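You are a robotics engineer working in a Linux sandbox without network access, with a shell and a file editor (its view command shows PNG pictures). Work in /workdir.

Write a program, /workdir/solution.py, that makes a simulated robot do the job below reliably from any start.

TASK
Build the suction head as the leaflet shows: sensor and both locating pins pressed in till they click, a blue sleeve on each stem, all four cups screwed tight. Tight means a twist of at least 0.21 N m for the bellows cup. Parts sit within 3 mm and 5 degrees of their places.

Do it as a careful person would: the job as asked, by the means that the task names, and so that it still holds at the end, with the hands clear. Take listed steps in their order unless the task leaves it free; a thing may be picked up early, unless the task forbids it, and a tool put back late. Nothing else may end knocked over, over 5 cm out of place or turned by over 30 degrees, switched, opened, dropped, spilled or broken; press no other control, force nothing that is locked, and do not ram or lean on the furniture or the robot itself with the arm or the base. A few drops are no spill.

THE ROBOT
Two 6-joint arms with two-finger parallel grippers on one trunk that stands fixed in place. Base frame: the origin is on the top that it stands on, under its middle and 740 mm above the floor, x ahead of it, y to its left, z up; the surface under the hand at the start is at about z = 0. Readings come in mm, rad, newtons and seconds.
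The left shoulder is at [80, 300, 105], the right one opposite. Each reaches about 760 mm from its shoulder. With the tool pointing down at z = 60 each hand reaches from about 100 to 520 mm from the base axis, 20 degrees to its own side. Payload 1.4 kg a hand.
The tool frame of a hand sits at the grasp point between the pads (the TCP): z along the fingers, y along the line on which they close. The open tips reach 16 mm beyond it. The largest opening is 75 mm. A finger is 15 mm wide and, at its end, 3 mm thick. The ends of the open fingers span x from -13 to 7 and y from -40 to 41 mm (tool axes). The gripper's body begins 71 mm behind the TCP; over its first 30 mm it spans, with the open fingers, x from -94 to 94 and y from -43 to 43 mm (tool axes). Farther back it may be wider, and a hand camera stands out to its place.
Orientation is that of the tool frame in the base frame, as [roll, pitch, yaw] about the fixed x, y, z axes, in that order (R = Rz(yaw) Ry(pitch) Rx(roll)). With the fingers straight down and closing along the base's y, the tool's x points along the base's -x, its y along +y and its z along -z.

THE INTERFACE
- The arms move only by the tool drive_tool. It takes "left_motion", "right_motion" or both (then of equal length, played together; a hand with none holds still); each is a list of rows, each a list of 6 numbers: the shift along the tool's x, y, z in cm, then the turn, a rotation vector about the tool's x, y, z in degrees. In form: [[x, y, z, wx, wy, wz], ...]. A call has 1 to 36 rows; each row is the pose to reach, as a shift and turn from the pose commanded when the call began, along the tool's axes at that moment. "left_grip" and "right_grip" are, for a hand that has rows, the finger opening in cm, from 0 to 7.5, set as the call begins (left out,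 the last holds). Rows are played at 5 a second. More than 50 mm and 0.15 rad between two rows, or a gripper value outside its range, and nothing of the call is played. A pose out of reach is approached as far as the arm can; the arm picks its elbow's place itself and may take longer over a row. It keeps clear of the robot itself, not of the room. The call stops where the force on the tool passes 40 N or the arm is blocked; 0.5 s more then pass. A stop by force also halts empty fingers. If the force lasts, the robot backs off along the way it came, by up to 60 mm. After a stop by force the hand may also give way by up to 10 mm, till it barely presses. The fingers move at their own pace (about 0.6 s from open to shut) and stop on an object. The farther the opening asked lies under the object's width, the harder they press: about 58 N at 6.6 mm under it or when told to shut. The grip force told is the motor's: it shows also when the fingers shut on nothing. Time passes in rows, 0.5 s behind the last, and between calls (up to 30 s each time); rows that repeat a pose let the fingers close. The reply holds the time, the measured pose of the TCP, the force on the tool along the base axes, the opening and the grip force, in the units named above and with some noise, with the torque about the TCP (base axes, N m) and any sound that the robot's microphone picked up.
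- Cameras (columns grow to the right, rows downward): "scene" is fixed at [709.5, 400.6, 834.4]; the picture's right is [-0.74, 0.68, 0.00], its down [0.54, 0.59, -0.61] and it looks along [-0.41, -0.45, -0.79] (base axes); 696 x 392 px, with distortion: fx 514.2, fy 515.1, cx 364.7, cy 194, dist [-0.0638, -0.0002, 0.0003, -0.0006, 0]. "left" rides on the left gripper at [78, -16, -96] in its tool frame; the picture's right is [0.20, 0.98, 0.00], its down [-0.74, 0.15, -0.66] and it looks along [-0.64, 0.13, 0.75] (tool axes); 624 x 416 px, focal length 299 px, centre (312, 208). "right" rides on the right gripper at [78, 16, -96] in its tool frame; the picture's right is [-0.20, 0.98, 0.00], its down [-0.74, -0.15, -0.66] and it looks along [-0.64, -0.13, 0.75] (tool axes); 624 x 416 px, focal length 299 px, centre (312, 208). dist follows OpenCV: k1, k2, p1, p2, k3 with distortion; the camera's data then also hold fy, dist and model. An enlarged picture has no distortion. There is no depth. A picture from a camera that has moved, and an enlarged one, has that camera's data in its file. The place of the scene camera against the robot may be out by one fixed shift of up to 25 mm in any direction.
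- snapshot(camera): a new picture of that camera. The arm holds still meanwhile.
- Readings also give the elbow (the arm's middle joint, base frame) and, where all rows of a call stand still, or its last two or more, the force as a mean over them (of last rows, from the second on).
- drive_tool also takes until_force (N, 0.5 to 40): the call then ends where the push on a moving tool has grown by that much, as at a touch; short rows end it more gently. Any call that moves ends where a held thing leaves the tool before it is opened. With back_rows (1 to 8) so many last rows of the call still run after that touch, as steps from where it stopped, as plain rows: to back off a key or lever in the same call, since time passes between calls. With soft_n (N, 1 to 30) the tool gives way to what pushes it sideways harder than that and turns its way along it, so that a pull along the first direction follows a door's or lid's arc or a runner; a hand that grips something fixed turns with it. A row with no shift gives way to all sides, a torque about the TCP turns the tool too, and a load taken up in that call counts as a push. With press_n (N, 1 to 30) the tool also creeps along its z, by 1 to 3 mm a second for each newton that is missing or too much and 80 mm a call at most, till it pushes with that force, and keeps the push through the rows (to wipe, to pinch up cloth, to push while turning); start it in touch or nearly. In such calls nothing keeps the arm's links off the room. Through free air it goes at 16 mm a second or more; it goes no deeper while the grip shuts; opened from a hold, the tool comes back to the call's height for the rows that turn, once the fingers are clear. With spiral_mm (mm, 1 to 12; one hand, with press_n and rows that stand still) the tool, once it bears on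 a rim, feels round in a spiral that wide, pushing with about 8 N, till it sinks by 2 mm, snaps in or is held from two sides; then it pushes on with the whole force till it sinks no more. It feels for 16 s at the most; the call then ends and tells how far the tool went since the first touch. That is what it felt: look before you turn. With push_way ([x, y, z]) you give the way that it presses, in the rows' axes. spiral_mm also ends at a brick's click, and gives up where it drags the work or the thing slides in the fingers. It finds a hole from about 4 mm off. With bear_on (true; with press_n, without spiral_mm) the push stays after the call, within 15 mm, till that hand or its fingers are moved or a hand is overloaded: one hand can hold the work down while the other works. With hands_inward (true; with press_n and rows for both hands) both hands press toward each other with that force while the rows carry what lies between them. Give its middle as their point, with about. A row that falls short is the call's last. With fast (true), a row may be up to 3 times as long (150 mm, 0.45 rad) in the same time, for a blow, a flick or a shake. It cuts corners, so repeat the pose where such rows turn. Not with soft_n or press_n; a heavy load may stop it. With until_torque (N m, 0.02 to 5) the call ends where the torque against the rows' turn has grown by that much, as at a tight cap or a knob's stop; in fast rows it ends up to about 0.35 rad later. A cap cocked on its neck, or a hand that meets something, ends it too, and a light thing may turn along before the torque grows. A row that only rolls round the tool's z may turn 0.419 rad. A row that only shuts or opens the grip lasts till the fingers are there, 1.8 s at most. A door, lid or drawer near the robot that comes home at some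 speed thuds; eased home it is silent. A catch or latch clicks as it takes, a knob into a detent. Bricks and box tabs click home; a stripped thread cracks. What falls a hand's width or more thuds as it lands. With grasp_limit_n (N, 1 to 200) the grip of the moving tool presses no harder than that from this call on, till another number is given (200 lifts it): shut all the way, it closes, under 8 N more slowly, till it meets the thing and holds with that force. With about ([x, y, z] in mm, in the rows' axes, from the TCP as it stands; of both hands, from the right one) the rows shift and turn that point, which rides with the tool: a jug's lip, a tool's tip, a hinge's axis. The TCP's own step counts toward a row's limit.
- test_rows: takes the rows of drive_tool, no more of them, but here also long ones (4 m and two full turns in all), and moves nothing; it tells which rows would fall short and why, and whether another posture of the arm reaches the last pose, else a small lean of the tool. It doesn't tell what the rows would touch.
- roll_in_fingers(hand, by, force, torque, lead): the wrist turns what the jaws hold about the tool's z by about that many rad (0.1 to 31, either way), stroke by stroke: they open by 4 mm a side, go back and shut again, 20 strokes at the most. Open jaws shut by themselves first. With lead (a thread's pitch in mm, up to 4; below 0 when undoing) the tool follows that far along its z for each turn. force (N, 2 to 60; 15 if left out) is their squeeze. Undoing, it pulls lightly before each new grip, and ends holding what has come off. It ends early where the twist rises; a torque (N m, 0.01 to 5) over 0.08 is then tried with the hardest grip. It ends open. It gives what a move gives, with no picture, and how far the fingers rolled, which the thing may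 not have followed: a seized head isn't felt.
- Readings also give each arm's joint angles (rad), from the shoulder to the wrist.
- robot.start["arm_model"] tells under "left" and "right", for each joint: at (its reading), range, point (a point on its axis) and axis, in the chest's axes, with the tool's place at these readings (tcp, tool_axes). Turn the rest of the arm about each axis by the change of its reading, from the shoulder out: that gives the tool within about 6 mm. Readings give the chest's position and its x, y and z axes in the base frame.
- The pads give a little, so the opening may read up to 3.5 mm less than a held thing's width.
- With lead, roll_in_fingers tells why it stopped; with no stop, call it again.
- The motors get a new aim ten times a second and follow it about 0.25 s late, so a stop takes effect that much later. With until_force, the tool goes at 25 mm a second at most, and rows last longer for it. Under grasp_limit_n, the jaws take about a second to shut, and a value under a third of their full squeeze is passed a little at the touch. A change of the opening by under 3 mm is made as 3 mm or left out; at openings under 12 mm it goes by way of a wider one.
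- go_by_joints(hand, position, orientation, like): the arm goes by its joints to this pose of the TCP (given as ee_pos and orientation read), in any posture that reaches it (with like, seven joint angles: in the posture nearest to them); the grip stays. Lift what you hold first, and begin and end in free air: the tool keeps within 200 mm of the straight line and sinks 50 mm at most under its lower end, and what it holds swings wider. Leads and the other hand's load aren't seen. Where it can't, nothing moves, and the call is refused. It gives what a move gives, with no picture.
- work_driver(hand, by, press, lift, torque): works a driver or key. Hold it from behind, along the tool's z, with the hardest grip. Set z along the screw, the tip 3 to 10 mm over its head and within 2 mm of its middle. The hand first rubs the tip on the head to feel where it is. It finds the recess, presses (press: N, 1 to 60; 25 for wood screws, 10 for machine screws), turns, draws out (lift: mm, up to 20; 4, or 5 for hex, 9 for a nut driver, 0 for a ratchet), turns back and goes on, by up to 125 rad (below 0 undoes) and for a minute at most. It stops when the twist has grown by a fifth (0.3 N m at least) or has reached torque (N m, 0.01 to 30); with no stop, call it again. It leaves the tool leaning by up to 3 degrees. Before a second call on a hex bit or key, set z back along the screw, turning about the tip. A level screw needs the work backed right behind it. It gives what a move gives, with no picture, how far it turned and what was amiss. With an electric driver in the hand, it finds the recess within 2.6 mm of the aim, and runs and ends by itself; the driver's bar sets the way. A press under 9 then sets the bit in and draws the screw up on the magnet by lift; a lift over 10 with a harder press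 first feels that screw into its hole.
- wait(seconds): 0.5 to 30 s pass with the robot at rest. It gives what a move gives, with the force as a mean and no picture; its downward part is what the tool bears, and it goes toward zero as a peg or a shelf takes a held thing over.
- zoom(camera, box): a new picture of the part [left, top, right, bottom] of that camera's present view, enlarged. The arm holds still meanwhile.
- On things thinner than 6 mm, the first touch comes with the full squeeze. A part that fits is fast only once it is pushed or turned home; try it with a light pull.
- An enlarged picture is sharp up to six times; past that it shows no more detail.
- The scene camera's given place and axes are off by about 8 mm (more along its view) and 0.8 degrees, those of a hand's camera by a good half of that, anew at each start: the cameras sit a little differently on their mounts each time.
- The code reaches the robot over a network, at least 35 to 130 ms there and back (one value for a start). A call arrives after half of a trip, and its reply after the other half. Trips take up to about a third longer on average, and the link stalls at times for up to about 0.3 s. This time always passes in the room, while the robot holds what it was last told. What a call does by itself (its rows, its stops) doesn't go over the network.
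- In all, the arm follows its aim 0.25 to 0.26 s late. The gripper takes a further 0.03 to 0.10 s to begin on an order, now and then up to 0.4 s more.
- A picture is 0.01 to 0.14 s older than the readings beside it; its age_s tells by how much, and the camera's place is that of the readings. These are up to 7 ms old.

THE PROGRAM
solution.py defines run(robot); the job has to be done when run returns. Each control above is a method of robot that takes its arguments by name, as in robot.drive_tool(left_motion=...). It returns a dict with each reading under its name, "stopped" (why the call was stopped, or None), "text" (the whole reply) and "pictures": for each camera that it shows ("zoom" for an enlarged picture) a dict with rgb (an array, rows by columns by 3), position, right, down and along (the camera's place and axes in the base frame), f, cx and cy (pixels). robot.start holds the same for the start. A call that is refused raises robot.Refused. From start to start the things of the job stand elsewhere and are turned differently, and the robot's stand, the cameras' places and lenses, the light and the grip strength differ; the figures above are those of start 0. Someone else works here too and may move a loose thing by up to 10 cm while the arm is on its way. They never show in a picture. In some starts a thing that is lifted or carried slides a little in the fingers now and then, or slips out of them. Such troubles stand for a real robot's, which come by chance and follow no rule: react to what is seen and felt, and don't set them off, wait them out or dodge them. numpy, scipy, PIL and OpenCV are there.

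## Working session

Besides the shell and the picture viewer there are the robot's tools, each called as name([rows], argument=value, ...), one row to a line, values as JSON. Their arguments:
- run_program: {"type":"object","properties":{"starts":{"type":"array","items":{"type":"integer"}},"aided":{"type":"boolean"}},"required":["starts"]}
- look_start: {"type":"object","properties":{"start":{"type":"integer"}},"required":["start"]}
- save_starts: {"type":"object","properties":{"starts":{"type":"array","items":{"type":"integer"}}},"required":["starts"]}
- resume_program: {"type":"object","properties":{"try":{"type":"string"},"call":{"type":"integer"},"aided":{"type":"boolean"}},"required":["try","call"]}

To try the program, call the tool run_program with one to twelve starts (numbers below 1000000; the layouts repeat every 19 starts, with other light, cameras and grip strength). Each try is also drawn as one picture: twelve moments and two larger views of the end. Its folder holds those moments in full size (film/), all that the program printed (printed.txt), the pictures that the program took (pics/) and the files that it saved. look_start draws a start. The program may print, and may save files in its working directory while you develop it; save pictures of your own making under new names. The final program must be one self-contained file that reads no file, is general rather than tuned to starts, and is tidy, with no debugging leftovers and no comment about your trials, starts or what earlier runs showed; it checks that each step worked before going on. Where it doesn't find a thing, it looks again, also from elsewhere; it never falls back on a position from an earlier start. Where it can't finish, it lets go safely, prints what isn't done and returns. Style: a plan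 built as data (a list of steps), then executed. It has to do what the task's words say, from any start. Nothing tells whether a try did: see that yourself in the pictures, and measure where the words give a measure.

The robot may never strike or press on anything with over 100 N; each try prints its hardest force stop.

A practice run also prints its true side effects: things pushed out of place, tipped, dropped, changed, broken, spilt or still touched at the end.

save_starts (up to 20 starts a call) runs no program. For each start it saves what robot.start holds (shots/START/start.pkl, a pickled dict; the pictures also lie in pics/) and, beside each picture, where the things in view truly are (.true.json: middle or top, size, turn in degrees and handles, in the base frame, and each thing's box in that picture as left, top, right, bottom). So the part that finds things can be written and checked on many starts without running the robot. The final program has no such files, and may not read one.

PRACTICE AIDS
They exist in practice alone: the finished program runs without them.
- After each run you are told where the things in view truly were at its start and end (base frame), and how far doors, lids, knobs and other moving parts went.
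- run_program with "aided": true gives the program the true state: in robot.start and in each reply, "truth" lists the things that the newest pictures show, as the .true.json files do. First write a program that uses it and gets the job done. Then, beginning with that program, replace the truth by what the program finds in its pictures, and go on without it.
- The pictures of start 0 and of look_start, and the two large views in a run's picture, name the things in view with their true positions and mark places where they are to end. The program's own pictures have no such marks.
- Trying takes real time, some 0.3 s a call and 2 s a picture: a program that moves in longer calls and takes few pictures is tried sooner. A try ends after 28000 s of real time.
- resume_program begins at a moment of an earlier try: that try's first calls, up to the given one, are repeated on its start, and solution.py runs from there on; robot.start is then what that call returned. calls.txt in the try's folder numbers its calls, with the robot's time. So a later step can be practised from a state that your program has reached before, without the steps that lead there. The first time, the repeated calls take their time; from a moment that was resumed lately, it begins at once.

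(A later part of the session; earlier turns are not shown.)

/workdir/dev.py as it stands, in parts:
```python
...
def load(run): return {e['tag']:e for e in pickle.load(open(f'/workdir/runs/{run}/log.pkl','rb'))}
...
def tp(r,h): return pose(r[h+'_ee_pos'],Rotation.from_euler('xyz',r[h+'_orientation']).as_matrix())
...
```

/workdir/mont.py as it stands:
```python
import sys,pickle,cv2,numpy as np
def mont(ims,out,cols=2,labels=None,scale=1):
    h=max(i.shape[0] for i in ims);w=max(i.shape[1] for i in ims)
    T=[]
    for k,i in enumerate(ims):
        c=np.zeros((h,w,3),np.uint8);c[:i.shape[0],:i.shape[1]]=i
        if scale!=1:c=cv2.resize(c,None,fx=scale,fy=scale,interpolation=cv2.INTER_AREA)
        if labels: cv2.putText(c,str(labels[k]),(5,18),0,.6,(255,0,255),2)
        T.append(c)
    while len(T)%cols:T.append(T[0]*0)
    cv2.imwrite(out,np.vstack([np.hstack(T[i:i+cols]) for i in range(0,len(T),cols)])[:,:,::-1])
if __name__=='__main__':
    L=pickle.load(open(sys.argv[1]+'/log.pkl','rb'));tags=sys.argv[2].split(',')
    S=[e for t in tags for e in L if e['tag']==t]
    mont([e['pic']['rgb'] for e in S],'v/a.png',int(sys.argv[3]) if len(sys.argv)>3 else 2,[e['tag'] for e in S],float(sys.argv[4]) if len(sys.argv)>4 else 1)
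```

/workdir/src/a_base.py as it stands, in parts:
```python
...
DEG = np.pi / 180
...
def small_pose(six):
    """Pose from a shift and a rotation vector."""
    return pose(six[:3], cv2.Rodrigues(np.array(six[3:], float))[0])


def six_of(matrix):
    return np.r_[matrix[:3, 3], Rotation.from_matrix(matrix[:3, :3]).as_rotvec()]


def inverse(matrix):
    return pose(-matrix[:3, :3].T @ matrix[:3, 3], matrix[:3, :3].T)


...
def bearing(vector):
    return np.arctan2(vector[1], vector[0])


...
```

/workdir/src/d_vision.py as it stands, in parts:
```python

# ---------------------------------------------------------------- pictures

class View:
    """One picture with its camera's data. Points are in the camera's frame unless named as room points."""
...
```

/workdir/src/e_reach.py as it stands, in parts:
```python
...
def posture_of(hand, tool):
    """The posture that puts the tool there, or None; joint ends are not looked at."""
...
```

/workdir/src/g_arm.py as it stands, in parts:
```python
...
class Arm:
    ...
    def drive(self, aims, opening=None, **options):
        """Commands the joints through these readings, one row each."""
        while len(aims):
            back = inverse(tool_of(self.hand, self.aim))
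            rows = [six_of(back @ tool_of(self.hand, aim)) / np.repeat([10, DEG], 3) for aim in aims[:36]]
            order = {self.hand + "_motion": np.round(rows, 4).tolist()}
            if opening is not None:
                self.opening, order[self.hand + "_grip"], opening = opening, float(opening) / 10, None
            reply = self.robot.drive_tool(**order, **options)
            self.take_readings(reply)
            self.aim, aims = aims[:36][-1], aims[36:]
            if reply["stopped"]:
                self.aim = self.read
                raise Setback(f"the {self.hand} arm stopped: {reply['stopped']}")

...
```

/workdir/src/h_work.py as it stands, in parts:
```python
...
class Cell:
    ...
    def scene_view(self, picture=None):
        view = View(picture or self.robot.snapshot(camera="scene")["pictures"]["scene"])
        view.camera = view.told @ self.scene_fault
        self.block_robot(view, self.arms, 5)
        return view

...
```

run_program(starts=[1])

```text
start 1: the program ran to its end; ended at 399 s after 309 calls; force stops 0; side effects: none; picture: runs/010_start1/film.png
truly, at the start (base frame, mm): spacer sleeve middle [245.0, -185.0, 11.0], turned -81.0 degrees; spacer sleeve middle [172.0, -136.0, 11.0], turned -111.0 degrees; spacer sleeve middle [320.0, -530.0, 11.0], turned -102.0 degrees; spacer sleeve middle [255.0, -426.0, 11.0], turned -53.0 degrees; bellows cup middle [366.0, -139.0, 19.0], turned 153.0 degrees; bellows cup middle [379.0, 14.0, 19.0], turned 179.0 degrees; bellows cup middle [177.0, -436.0, 19.0], turned -159.0 degrees; bellows cup middle [211.0, -547.0, 19.0], turned 164.0 degrees; locating pin middle [418.0, -363.0, 37.0], turned 162.0 degrees; locating pin middle [384.0, -468.0,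 37.0], turned 162.0 degrees; part sensor middle [401.0, -416.0, 36.0], turned 162.0 degrees; pin holder middle [401.0, -416.0, 10.0], turned -108.0 degrees
truly, at the end (base frame, mm): spacer sleeve middle [245.0, -185.0, 11.0], turned -81.0 degrees; spacer sleeve middle [282.0, -222.0, 69.0], turned -122.0 degrees; spacer sleeve middle [354.0, -222.0, 69.0], turned -55.0 degrees; bellows cup middle [366.0, -139.0, 19.0], turned 153.0 degrees; bellows cup middle [379.0, 14.0, 19.0], turned 179.0 degrees; bellows cup middle [177.0, -436.0, 19.0], turned -159.0 degrees; locating pin middle [360.0, -290.0, 75.0], turned -139.0 degrees; pin holder middle [401.0, -416.0, 10.0], turned -108.0 degrees; leaflet middle [582.0, -183.0, 133.0], turned -94.0 degrees
] [ 2.8  0.3 13.8] 
  lowered 30 1.00 [ -0.62  -0.34 -30.6 ] [ 0.06 -0.36] [1.1 0.7 4.4] 
sleeve (68, -36) right [ 267.92 -424.83    0.  ] lean -0.00 heading -102.98 True
  part sleeve [ 267.92 -424.83    0.  ] [-2.62  0.95 -0.14] 0.89 198 #90
  part sleeve [ 265.31 -423.88   -0.14] [-0.21  0.48  0.28] 0.87 194 #91
  part sleeve [ 265.09 -423.4     0.14] [ 0.05 -0.09 -0.23] 0.87 192 #92
  part sleeve [ 265.14 -423.5    -0.09] [ 0.42  0.54 -0.11] 0.89 195 #93
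  closed 19.60 [-0.8 -0.1  0.8]
  grip [-1.31 -0.07  0.04] [ 0.07 -0.28] 0.93 126 #94
  plate [-0.3  -1.21 -0.3 ] [-0.28 -0.05  0.11] 0.80 852 #95
  foot [ 0.48 -0.37 26.56] [ 0.35 -0.42]
  landed [0.54 0.2  2.67]
  grip [-0.05 -0.01  0.05] [-0.08  0.07] 0.87 118 #96
  plate [-0.35 -1.05 -0.24] [-0.27 -0.1   0.12] 0.78 620 #97
  foot [ 0.66 -0.41  2.82] [-0.09  0.27]
  landed [0.98 0.83 2.84]
  grip [ 0.01  0.01 -0.03] [0. 0.] 0.88 120 #98
  plate [ 0.5  -1.   -0.55] [-0.19 -0.11 -0.12] 0.80 639 #99
  foot [0.33 0.44 2.95] [-0.24  0.16]
  landed [-0.32 -2.38  1.4 ]
  grip [-0.03 -0.01  0.06] [-0.01 -0.03] 0.88 120 #100
  plate [-0.16 -0.7  -0.38] [-0.18 -0.07  0.06] 0.78 593 #101
  foot [ 0.18 -2.91  1.27] [-0.05  0.38]
  landed [ 1.   -0.52  2.57]
  grip [ 0.04 -0.01 -0.05] [-0.05  0.02] 0.87 120 #102
  plate [-0.07 -0.61 -0.21] [-0.18 -0.04  0.03] 0.79 622 #103
  foot [ 1.17 -0.58  2.61] [-0.28  0.07]
  landed [ 0.77 -1.4   2.58]
  grip [-0.02  0.01  0.01] [-0.01  0.02] 0.87 120 #104
  plate [ 0.14 -0.76 -0.37] [-0.2  -0.09 -0.01] 0.79 622 #105
  foot [ 0.83 -1.19  2.6 ] [0.02 0.3 ]
  landed [-0.01 -0.71  2.18]
  lowered 5.00 1.00 [ 0.41  0.4  -5.89] [0.01 0.1 ] [ 0.1 -0.6 -0.4] 
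  lowered 27 0.00 [  0.8   -0.11 -27.02] [-0.01  0.21] [0.4 0.5 0.1] 
  lowered 30 1.00 [  0.6    0.37 -30.19] [-0.    0.04] [ 1.8 -1.7  3.1] 
sleeve (68, 36) right [ 256.3  -178.47    0.  ] lean -0.00 heading 139.76 True
  part sleeve [ 256.3  -178.47    0.  ] [-2.19 -2.62  0.55] 0.67 149 #106
  part sleeve [ 254.11 -181.09    0.55] [-0.67 -0.01  0.72] 0.44 98 #107
Traceback (most recent call last):
  File "solution.py", line 1652, in run
    try: main(spy)
         ~~~~^^^^^
  File "solution.py", line 1625, in run
    job.do(step)
    ~~~~~~^^^^^^
  File "solution.py", line 1598, in do
    self.take(grasp)
    ~~~~~~~~~^^^^^^^
  File "solution.py", line 1464, in take
    raise Setback(f"the {part.kind.name} is no longer between the fingers")
<run_path>.Setback: the sleeve is no longer between the fingers

cpu 25 calls 309
```

```bash
cd /workdir && ls runs/010_start1 | head -5; sed -n 1,125p runs/010_start1/log.txt | cut -c1-420
```

```text
calls.txt
f001.jpg
f002.jpg
f003.jpg
f004.jpg
[4]   plate [-2.23  7.95 -2.56] [-2.34 -1.73  1.22] 0.91 490 #1
[6]   plate [ 0.93 -1.39  1.63] [-0.41 -0.27  0.12] 0.91 456 #2
[9]   plate [-1.41  0.2  -0.17] [-0.01  0.19  0.07] 0.86 422 #3
[11]   plate [ 0.8   0.61 -0.31] [-0.09  0.14 -0.3 ] 0.88 347 #4
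[13]   plate [ 1.14 -0.42  0.28] [-0.11 -0.31  0.11] 0.92 461 #5
[16] scene [-7.19 -8.24  4.52] [-0.33 -0.86 -1.05] 0.96
[17] plate [ 327.92 -286.83   58.  ] -89.24 [array([ -0.  ,  -4.83,   1.  , -43.17,  28.87, -15.11,   0.49,  -0.4 ,  -2.15,   1.43,  -5.58,   0.85])] [('loc', 396, -463), ('sen', 413, -410), ('loc', 430, -358), ('sle', 180, -136), ('sle', 252, -181), ('sle', 333, -529), ('sle', 267, -424), ('cup', 381, 19), ('cup', 369, -130), ('cup', 186, -427), ('cup', 222, -538)]
[17] sensor (0, 0) right [ 413.92 -410.83    8.  ] lean -0.00 heading -17.39 True
[20]   holder [-1.2   1.69  0.72  0.01] 0.83 400 #6
[20]   part sensor [ 411.94 -411.45    8.72] [ 0.91 -0.3  -1.41] 0.92 169 #7
[26]   holder [ 0.78 -0.   -0.02  0.  ] 0.78 359 #8
[26]   part sensor [ 412.17 -410.7     8.7 ] [ 0.73 -0.07 -0.73] 0.71 131 #9
[30]   holder [ 0.04  0.04  0.04 -0.  ] 0.78 362 #10
[30]   part sensor [ 412.15 -410.65    8.74] [ 0.74 -0.13 -0.8 ] 0.72 133 #11
[34]   holder [-0.09  0.13 -0.14  0.  ] 0.77 352 #12
[34]   part sensor [ 412.   -410.69    8.61] [ 0.44 -0.02 -0.39] 0.77 142 #13
[35]   closed 22.70 [ 0.3 -0.4  0.5]
[39]   grip [-0.32 -0.11  0.24] [-0.04  0.38] 0.67 133 #14
[39]   plate [-0.15 -0.7   0.32] [-0.01 -0.04  0.07] 0.89 520 #15
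[39]   foot [ 0.36  0.75 29.84] [-0.17 -0.06]
[41]   landed [0.46 0.58 3.63]
[43]   grip [-0.08  0.02  0.07] [ 0.16 -0.2 ] 0.69 137 #16
[43]   plate [-0.08 -0.65 -0.22] [ 0.06  0.12 -0.12] 0.88 414 #17
[43]   foot [0.6  0.48 3.95] [ 0.14 -0.27]
[45]   landed [ 0.11 -0.31  2.99]
[47]   grip [ 0.16 -0.04 -0.21] [0.04 0.22] 0.68 136 #18
[47]   plate [-0.91 -0.46  0.07] [-0.02  0.09  0.08] 0.90 418 #19
[47]   foot [ 1.09 -0.37  2.42] [-0.3   0.32]
[49]   landed [0.13 0.15 3.21]
[51]   grip [-0.07  0.04  0.11] [ 0.04 -0.11] 0.68 136 #20
[51]   plate [-0.7  -0.43 -0.07] [0.   0.1  0.08] 0.88 411 #21
[51]   foot [-0.03 -0.1   3.25] [0.14 0.1 ]
[52]   lowered 5.00 1.00 [-0.04 -0.03 -6.86] [0.12 0.04] [ 0.8 -0.2  1. ] 
[53]   lowered 12 2 [ -0.23   0.77 -11.44] [ 0.13 -0.08] [ 1.7 -0.3  5.4] 
[54]   lowered 12 6 [ -0.34   0.87 -11.64] [ 0.13 -0.08] [-1.1  0.2  7.5] 
[55]   lowered 12 10 [ -0.23   0.87 -11.84] [ 0.13 -0.08] [ 0.   1.  12.1] 
[56]   lowered 12 15 [  0.58   1.08 -12.94] [ 0.18 -0.08] [ 0.5  0.2 15.1] : snap
[59] locating pin (0, -42) right [ 395.78 -463.25    8.61] lean -0.00 heading -25.93 True
[62]   holder [-2.29 -0.56 -0.   -0.  ] 0.83 321 #22
[62]   part locating pin [ 395.43 -465.54    8.6 ] [0.07 0.06 0.23] 0.74 138 #23
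[68]   holder [ 1.83  0.43 -0.52  0.01] 0.78 262 #24
[68]   part locating pin [ 395.94 -463.78    8.08] [-0.14  0.07  0.53] 0.74 109 #25
[72]   holder [-0.25 -0.18  0.06  0.  ] 0.80 267 #26
[72]   part locating pin [ 396.11 -464.1     8.14] [-0.27  0.27  0.57] 0.70 104 #27
[73]   closed 16.80 [ 0.9 -0.8 -0.3]
[79]   grip [ 0.13 -0.15  0.1 ] [-0.21 -0.17] 0.84 118 #28
[79]   plate [ 0.26  0.76 -0.13] [ 0.06 -0.15 -0.17] 0.80 421 #29
[79]   foot [ 0.61 -2.58 29.59] [ 0.26 -0.04]
[81]   landed [0.32 0.13 5.41]
[83]   grip [-0.12  0.01  0.14] [0.04 0.06] 0.84 119 #30
[83]   plate [-0.91  0.44  0.01] [0.04 0.07 0.09] 0.83 352 #31
[83]   foot [ 2.22 -0.8   5.28] [-0.35 -0.44]
[85]   landed [0.55 0.47 6.04]
[87]   grip [ 0.04 -0.   -0.07] [0.01 0.02] 0.82 116 #32
[87]   plate [ 0.23  0.12 -0.1 ] [ 0.01  0.07 -0.07] 0.84 359 #33
[87]   foot [ 0.81 -0.76  5.93] [ 0.12 -0.75]
[89]   landed [0.26 0.64 5.17]
[91]   grip [ 0.06 -0.01 -0.06] [0.04 0.03] 0.80 112 #34
[91]   plate [-0.5   0.21  0.  ] [0.02 0.05 0.08] 0.83 359 #35
[91]   foot [ 1.59 -0.68  5.  ] [ 0.01 -0.93]
[93]   landed [-0.56  0.25  3.82]
[95]   grip [-0.14  0.03  0.13] [0.05 0.  ] 0.82 116 #36
[95]   plate [-0.28 -0.09  0.14] [0.03 0.04 0.05] 0.83 353 #37
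[95]   foot [ 0.62 -0.93  3.74] [-0.03 -0.23]
[97]   landed [-0.59  0.64  5.69]
[99]   grip [ 0.08 -0.02 -0.07] [ 0.01 -0.03] 0.84 117 #38
[99]   plate [ 0.63  0.36 -0.12] [ 0.01  0.   -0.13] 0.83 352 #39
[99]   foot [-0.51 -0.96  5.59] [ 0.32 -1.  ]
[101]   landed [1.1  0.12 6.89]
[102]   lowered 5.00 1.00 [ 0.13 -1.11 -0.51] [ 0.13 -0.41] [-1.2  0.7  8.7] 
[103]   lowered -8.00 0.00 [ 0.41 -2.77  7.43] [-0.04 -0.24] [-0.9  0.  -1.6] 
[108]   grip [ 0.17 -0.03 -0.21] [0.03 0.03] 0.82 117 #40
[108]   plate [0.17 0.09 0.2 ] [ 0.02 -0.11 -0.1 ] 0.81 415 #41
[108]   foot [ 0.86 -2.57 24.41] [-0.05  0.99]
[110]   landed [ 1.1  -0.08  2.71]
[112]   grip [-0.19  0.05  0.13] [0.09 0.16] 0.81 115 #42
[112]   plate [0.17 0.04 0.18] [-0.01  0.05 -0.14] 0.83 345 #43
[112]   foot [ 1.91 -1.07  2.94] [-0.48  0.02]
[114]   landed [0.24 0.19 3.55]
[116]   grip [-0.08  0.    0.17] [-0.02 -0.14] 0.80 113 #44
[116]   plate [ 0.5   0.23 -0.07] [-0.01 -0.   -0.12] 0.83 349 #45
[116]   foot [ 0.79 -1.12  3.86] [ 0.19 -0.11]
[118]   landed [-0.85 -0.15  5.23]
[120]   grip [ 0.13 -0.02 -0.17] [-0.01  0.03] 0.83 118 #46
[120]   plate [-0.16  0.01  0.09] [ 0.01 -0.01  0.03] 0.83 359 #47
[120]   foot [ 0.44 -1.23  4.8 ] [ 0.27 -0.5 ]
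[122]   landed [0.46 1.   5.4 ]
[124]   grip [-0.02  0.01  0.03] [ 0.01 -0.01] 0.83 118 #48
[124]   plate [-0.38 -0.01 -0.12] [0.03 0.01 0.06] 0.84 361 #49
[124]   foot [ 1.46 -0.41  5.23] [ 0.01 -0.64]
[126]   landed [ 1.42 -0.69  3.24]
[128]   grip [-0.06  0.01  0.01] [0.01 0.08] 0.83 118 #50
[128]   plate [ 0.74  0.14 -0.05] [-0.02  0.02 -0.22] 0.82 343 #51
[128]   foot [ 1.32 -1.89  2.99] [-0.15 -0.03]
[130]   landed [-0.03  2.03  5.75]
[131]   lowered 5.00 1.00 [-1.69  1.14 -4.07] [ 0.44 -0.56] [ 0.  -0.3  4.8] 
[132]   lowered 12 2 [-2.16  0.86 -7.45] [ 0.52 -0.58] [-0.9  0.9  8.8] 
[133]   lowered 12 6 [-1.87  0.7  -8.55] [ 0.56 -0.62] [-1.   0.6 11.6] 
[134]   lowered 12 10 [ -2.47  -0.48 -12.95] [ 0.5  -0.04] [-0.4  1.2 12.2] : snap
[137] locating pin (0, 42) right [ 428.07 -358.85    8.14] lean -0.00 heading -57.08 True
[141]   holder [-0.8  -0.78  0.21 -0.01] 0.77 250 #52
[141]   part locating pin [ 429.28 -360.05    8.35] [ 0.02  0.03 -0.04] 0.76 112 #53
[147]   holder [ 1.46  0.39 -0.1   0.01] 0.79 204 #54
[147]   part locating pin [ 428.99 -358.42    8.25] [-0.01  0.04 -0.15] 0.83 119 #55
[151]   holder [ 0.29 -0.11 -0.18 -0.  ] 0.80 213 #56
[151]   part locating pin [ 429.22 -358.19    8.08] [ 0.04 -0.02  0.11] 0.83 119 #57
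[155]   holder [-0.53 -0.23  0.21 -0.  ] 0.83 226 #58
[155]   part locating pin [ 429.37 -358.79    8.29] [-0.03  0.09  0.14] 0.86 128 #59
[156]   closed 16.80 [-1.2 -0.4  1.3]
[161]   grip [-1.48  0.03  0.51] [ 0.11 -0.73] 0.85 122 #60
[161]   plate [-0.17  0.11  0.1 ] [0.2  0.08 0.03] 0.91 421 #61
[161]   foot [ 0.13  1.06 27.85] [-0.13 -0.67]
[163]   landed [-0.49  0.1   4.1 ]
[165]   grip [ 0.64 -0.13 -0.87] [0.13 0.6 ] 0.83 119 #62
[165]   plate [-0.33 -0.14  0.11] [0.07 0.16 0.08] 0.83 345 #63
[165]   foot [-0.04  0.86  3.42] [0.2  0.28]
[167]   landed [ 0.46 -0.46  4.01]
[169]   grip [-0.02 -0.    0.02] [-0.04  0.06] 0.85 122 #64
[169]   plate [-0.38 -0.41  0.18] [0.07 0.15 0.06] 0.82 343 #65
[169]   foot [ 0.65 -0.55  3.87] [-0.16  0.17]
[171]   landed [-0.79  0.38  3.38]
[173]   grip [ 0.09 -0.02 -0.11] [-0.02  0.01] 0.84 119 #66
[173]   plate [-0.24 -0.15  0.19] [0.09 0.19 0.09] 0.85 355 #67
[173]   foot [-0.63  0.18  3.31] [0.01 0.18]
[175]   landed [ 1.55 -0.41  2.96]
```

View /workdir/runs/010_start1/f107.jpg

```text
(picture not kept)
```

```bash
cd /workdir && cat > t4.py <<'E'
from dev import *
np.set_printoptions(precision=1)
run=sys.argv[1];a,b=int(sys.argv[2]),int(sys.argv[3]);h=sys.argv[4] if len(sys.argv)>4 else 'right'
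st,rec=pickle.load(open(f'runs/{run}/rec.pkl','rb'))
C=tp(st,h);M0=inverse(C)@View(st['pictures'][h]).told;q=posture_of(h,C);c=q
for i,(n,k,o) in enumerate(rec,1):
    if n=='drive_tool' and h+'_motion' in k:
        r=np.array(k[h+'_motion']);cs=[posture_of(h,C@small_pose(x*np.repeat([10,DEG],3))) for x in r];C=C@small_pose(r[-1]*np.repeat([10,DEG],3));q1=posture_of(h,tp(o,h));c1=cs[-1]
        if a<=i<=b:print(i,f't{o["t"]} n{len(r):2} dc',(c1-c)*1e3,'dq',(q1-q)*1e3,'c-q',(c1-q1)*1e3)
        q,c=q1,c1
    elif n=='snapshot' and k['camera']==h:
        q1=posture_of(h,View(o['pictures'][h]).told@inverse(M0))
        if a<=i<=b:print(i,'   pic',(q1-q)*1e3)
        q=q1
E
python t4.py 010_start1 78 103; python f7.py | grep -v "+grav\|+base\|+gain\|all"
```

```text
78    pic [-2.8 -7.   5.7 -0.6 -0.   2.3]
80 t119.2 n10 dc [  14.2  -48.2  145.  -119.     1.7  -19.5] dq [ -1.7  24.6  78.5 -99.3 -10.5 -14.4] c-q [ -589.7   395.6  -234.2   209.6    99.2 -3909.4]
81 t120.5 n 4 dc [-17.   19.2 -18.1  20.7   4.8  35. ] dq [  7.1 -15.4  12.2  -3.8   2.5  16.3] c-q [ -613.8   430.2  -264.5   234.1   101.4 -3890.7]
82    pic [-3.  -6.9  5.8 -0.9  0.   3.5]
84 t122.7 n 6 dc [ 12.6 -15.3  19.6 -21.  -10.9 -28.3] dq [ 0.1 16.8 -4.8  0.7  2.9 -9.6] c-q [ -598.3   405.   -246.    213.3    87.5 -3912.9]
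85 t123.6 n 2 dc [-11.3  18.9 -28.3  33.2  11.1  17.5] dq [ -0.4 -16.6   0.7  -2.8   4.3   5.9] c-q [ -609.3   440.5  -275.    249.4    94.3 -3901.3]
86    pic [-3.4 -7.3  5.9  0.6  0.   4.9]
88 t125.8 n 6 dc [ 15.1 -20.6  26.2 -33.1 -11.1 -27.8] dq [ -0.4  27.4 -11.8   7.3  -7.2 -17.9] c-q [ -590.4   399.8  -242.9   208.3    90.4 -3916.1]
89 t126.9 n 3 dc [-13.7  21.7 -27.4  34.   10.   30.6] dq [  4.7 -23.   12.3 -14.5   4.2   9.1] c-q [ -608.7   444.5  -282.5   256.9    96.2 -3894.5]
90    pic [-3.5 -6.5  4.8  0.8  1.   4.8]
92 t129.1 n 6 dc [ 16.  -21.8  22.  -27.2 -14.7 -24.6] dq [ -2.9  29.6 -27.2  20.1   2.9  -4.5] c-q [ -586.3   399.7  -238.2   208.8    77.6 -3919.4]
93 t130.4 n 4 dc [-16.1  16.7 -14.2  18.3  12.5  25.7] dq [  9.6 -10.4  16.4 -15.9  -0.8   1.5] c-q [ -612.    426.7  -268.8   243.     90.8 -3895.3]
94    pic [-3.7 -8.3  6.6  0.3  0.   4.1]
96 t132.6 n 6 dc [ 10.6 -10.5  11.3 -20.5  -6.2 -24.6] dq [ -4.8  12.6 -11.3  12.2  -5.2  -8.1] c-q [ -592.8   411.9  -252.8   210.1    89.7 -3915.9]
97 t133.8 n 3 dc [-12.5  16.7 -21.8  32.2  11.7  24.3] dq [  6.9 -20.1   9.7 -15.8   7.1   5.9] c-q [ -612.3   448.8  -284.2   258.1    94.4 -3897.5]
98    pic [-3.  -6.9  6.2 -0.9  0.   3.1]
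100 t135.8 n 6 dc [ 19.6 -22.5  26.6 -36.4 -10.6 -33.3] dq [ -5.2  37.2 -24.8  15.9  -9.  -13.9] c-q [ -584.6   396.   -239.1   206.7    92.8 -3920. ]
101 t137.2 n 4 dc [-16.9  23.6 -24.1  28.8   9.4  34.5] dq [  1.8 -26.7  12.3  -7.    3.6  14.8] c-q [ -603.4   446.3  -275.5   242.6    98.6 -3900.3]
102 t139.5 n 9 dc [ 10.8 -26.4  86.3 -78.  -18.5 -10. ] dq [  0.6   0.8  27.8 -25.    4.5  10.5] c-q [ -593.2   419.1  -217.1   189.6    75.5 -3920.8]
103 t141.5 n 7 dc [ -11.7   33.6 -116.4  106.4   17.3   10.8] dq [  2.9  -5.2 -27.6  36.4  -2.1  -5. ] c-q [ -607.7   457.9  -305.8   259.6    95.  -3904.9]
007_start1 24
  offsets  [0.52 0.68 0.27 0.18 0.18 0.15] [ -7  -2 -10 -37  29 -13  -2  12   6]
  +mount   [0.44 0.58 0.29 0.16 0.14 0.14] [ -5  -2   0 -44  28  -9  -2  11   4   0   0  -3   2  -5   9]
007_start4 23
  offsets  [0.84 0.59 0.44 0.16 0.21 0.16] [ -1  -6  10  55  21 -27   6   4   2]
  +mount   [0.78 0.53 0.46 0.14 0.19 0.16] [ -3  -6  18  50  19 -12   6   3   4   0   0  -2  -4  -5  12]
007_start7 24
  offsets  [0.7  0.94 0.43 0.29 0.18 0.16] [ -1  -9  17  50   0 -37 -22  17  -6]
  +mount   [0.58 0.76 0.42 0.24 0.14 0.16] [  0  -9  30  43  -1 -20 -23  16  -8   0   1  -3   0  -8  20]
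007_start17 24
  offsets  [0.71 0.69 0.29 0.16 0.21 0.15] [ -1  -2  -7 -34 -13 -25  -8  30   0]
  +mount   [0.53 0.51 0.3  0.13 0.18 0.15] [  2  -3   6 -43 -11 -15  -9  29  -3   0   1  -3   4  -6  15]
```

```bash
cd /workdir && python t4.py 010_start1 1 32 | cut -c1-200; python - <<'E'
from dev import *
st,rec=pickle.load(open('runs/010_start1/rec.pkl','rb'));h='right';T=tp(st,h);M0=inverse(T)@View(st['pictures'][h]).told
for i,(n,k,o) in enumerate(rec,1):
    if n=='drive_tool':T=tp(o,h)
    elif n=='snapshot' and k['camera']==h and (i<70 or i%5==0):
        told=View(o['pictures'][h]).told;E=told@inverse(T@M0);d=six_of(inverse(T@M0)@told)
        print(i,round(bearing(-T[:,0])/DEG),'cam',d[:3],d[3:]*1e3,'base',(told-T@M0)[:3,3],six_of(E)[3:]*1e3)
print([k for k in rec[3][2]],{k:v for k,v in rec[3][2]['pictures']['right'].items() if k!='rgb'},rec[3][2]['text'])
E
```

```text
3 t8.8 n20 dc [ 1044.9  -248.5    61.6     7.     15.8 -1031.6] dq [ 1034.9  -239.2    52.8     4.6    22.8 -1017.9] c-q [ 10.   -9.3   8.7   2.5  -7.  -13.7]
4    pic [-1.2 -0.5  0.1  0.1 -0.7  0.8]
5 t15.6 n28 dc [  429.4   279.4  -105.3   238.5  -404.1 -2025.5] dq [  435.9   259.6   -80.9   220.8  -399.8 -2031. ] c-q [  4.7  11.  -15.7  20.1 -10.6  -9. ]
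6    pic [-4.6 -2.6  1.3 -1.3 -1.3  4.7]
7 t19.0 n36 dc [-669.2  -23.4   -1.9   14.7  564.6 3195. ] dq [-162.7  -50.9  -37.2    5.7  150.6  917.9] c-q [-497.2   41.    18.3   30.4  404.7 2263.4]
8 t21.8 n11 dc [-193.    10.8   11.7    6.1  158.7  886.4] dq [ 142.2 -140.1  137.5  -62.3 -141.6  572.6] c-q [-832.4  191.9 -107.5   98.9  705.  2577.1]
9    pic [-1.2 -0.2  0.1 -1.2  0.1  2.5]
10 t26.3 n17 dc [  258.6   367.   -382.    229.8  -197.  -1634.6] dq [-468.1   48.  -112.3   31.6  366.4 -951.1] c-q [-104.5  511.2 -377.3  298.3  141.7 1891.2]
11    pic [-5.2  1.1 -0.2 -0.9 -0.3  6.2]
12 t32.4 n27 dc [  -31.4  -141.9   168.    -72.    -33.1 -3109.6] dq [ 137.8   11.    16.9    3.9  -21.  2999.6] c-q [ -268.5   357.2  -225.9   223.4   129.8 -4224.2]
13    pic [-1.1 -5.2  4.4 -0.8 -0.2  0.6]
4 1 cam [-0.3   0.02 -0.05] [-0.47 -0.89 -0.34] base [-0.08 -0.3   0.03] [-0.89 -0.29 -0.51]
6 -88 cam [0.4  0.78 1.06] [0.07 0.32 0.73] base [ 0.17 -1.33  0.3 ] [-0.06 -0.79  0.  ]
9 -4 cam [-0.24  0.08  0.27] [-0.47  1.03 -0.26] base [ 0.16 -0.34 -0.02] [ 0.33 -0.26  1.08]
11 -88 cam [0.34 0.78 0.98] [-0.14  0.65 -0.78] base [ 0.13 -1.27 -0.21] [-0.11  0.06  1.01]
13 92 cam [ 1.11 -0.43 -0.35] [-0.21 -1.54 -0.66] base [-1.19 -0.36  0.06] [-0.09 -1.63 -0.45]
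19 -16 cam [-0.24 -0.21  0.05] [-0.79  0.72 -0.96] base [-0.23 -0.15 -0.16] [-0.36 -0.67  1.22]
25 -17 cam [-0.28 -0.07  0.09] [-0.42  0.93 -0.7 ] base [-0.13 -0.25 -0.11] [ 0.09 -0.47  1.14]
29 -17 cam [-0.6   0.13  0.26] [ 0.24  0.88 -0.36] base [-0.05 -0.66 -0.1 ] [0.54 0.02 0.82]
33 -16 cam [-0.33  0.14  0.31] [ 0.26  0.96 -0.02] base [ 0.11 -0.44 -0.14] [ 0.79 -0.09  0.6 ]
38 4 cam [-0.29  0.08 -0.06] [-0.5   0.51 -1.24] base [-0.01 -0.29  0.11] [-0.43 -0.39  1.31]
42 4 cam [-0.24 -0.25 -0.01] [ 0.22 -0.14 -0.14] base [-0.23 -0.22 -0.14] [-0.16  0.24  0.01]
46 4 cam [-0.19 -0.33  0.05] [-1.35  0.33  0.22] base [-0.26 -0.17 -0.23] [ 0.21 -1.39  0.09]
50 4 cam [-0.13 -0.33 -0.04] [ 0.09  1.26 -0.99] base [-0.29 -0.1  -0.17] [0.39 0.09 1.56]
61 -25 cam [-0.18  0.47 -0.08] [ 0.49  0.76 -0.44] base [ 0.15 -0.32  0.37] [0.56 0.23 0.8 ]
67 -25 cam [-0.2   0.12  0.23] [-0.27  0.96 -0.49] base [ 0.06 -0.31 -0.1 ] [ 0.22 -0.46  0.98]
90 124 cam [ 1.43 -0.43 -0.11] [-0.99  0.06 -1.54] base [-1.18 -0.92 -0.13] [ 1.31 -0.46  1.19]
115 124 cam [ 1.34 -0.21 -0.06] [ 1.26  0.69 -2.07] base [-1.16 -0.7  -0.02] [-0.77 -1.18  2.1 ]
140 -56 cam [-0.01  0.68  0.88] [ 0.06  0.73 -0.12] base [ 0.39 -1.02 -0.23] [ 0.26 -0.41  0.57]
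150 -56 cam [0.11 0.35 0.74] [ 0.4   0.32 -1.15] base [ 0.36 -0.66 -0.34] [0.25 0.64 1.05]
160 4 cam [-0.22  0.05 -0.06] [-0.21  0.66 -0.33] base [-0.03 -0.22  0.09] [ 0.29 -0.23  0.68]
205 36 cam [ 0.24 -0.83 -0.4 ] [-1.51  1.11 -1.09] base [-0.91 -0.16 -0.21] [ 0.8  -1.25  1.58]
275 4 cam [ 0.   -0.1  -0.39] [ 0.29 -0.68 -0.5 ] base [-0.31  0.06  0.24] [-0.8   0.41 -0.03]
['stopped', 'text', 'taken', 'pictures'] {'position': array([ 179.7, -284.2,  240.4]), 'right': array([0.19, 0.98, 0.05]), 'down': array([ 0.6 , -0.15,  0.78]), 'along': array([ 0.78, -0.12, -0.62]), 'f': 299.0, 'cx': 312.0, 'cy': 208.0, 'age_s': 0.014} takenTraceback (most recent call last):
  File "/workdir/t4.py", line 9, in <module>
    if a<=i<=b:print(i,f't{o["t"]} n{len(r):2} dc',(c1-c)*1e3,'dq',(q1-q)*1e3,'c-q',(c1-q1)*1e3)
                                                    ~~^~
TypeError: unsupported operand type(s) for -: 'NoneType' and 'float'
```

```bash
cd /workdir && ls && wc -l src/*.py
```

```text
build.py
dev.py
devtail.py
dv.py
e1.py
e2.py
e3.py
e4.py
f1.py
f2.py
f3.py
f4.py
f5.py
f6.py
f7.py
f8.py
g1.py
k1.py
kin0.py
l1.py
maps.py
mont.py
p1.py
p2.py
pics
runs
shots
solution.py
src
start0
t1.py
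t2.py
t3.py
t4.py
v
vis0.py
xlib.py
   84 src/a_base.py
  113 src/b_shapes.py
   71 src/c_things.py
  184 src/d_vision.py
  184 src/e_reach.py
  238 src/f_bench.py
  199 src/g_arm.py
  285 src/h_work.py
  244 src/i_job.py
   23 src/k_run.py
 1625 total
```

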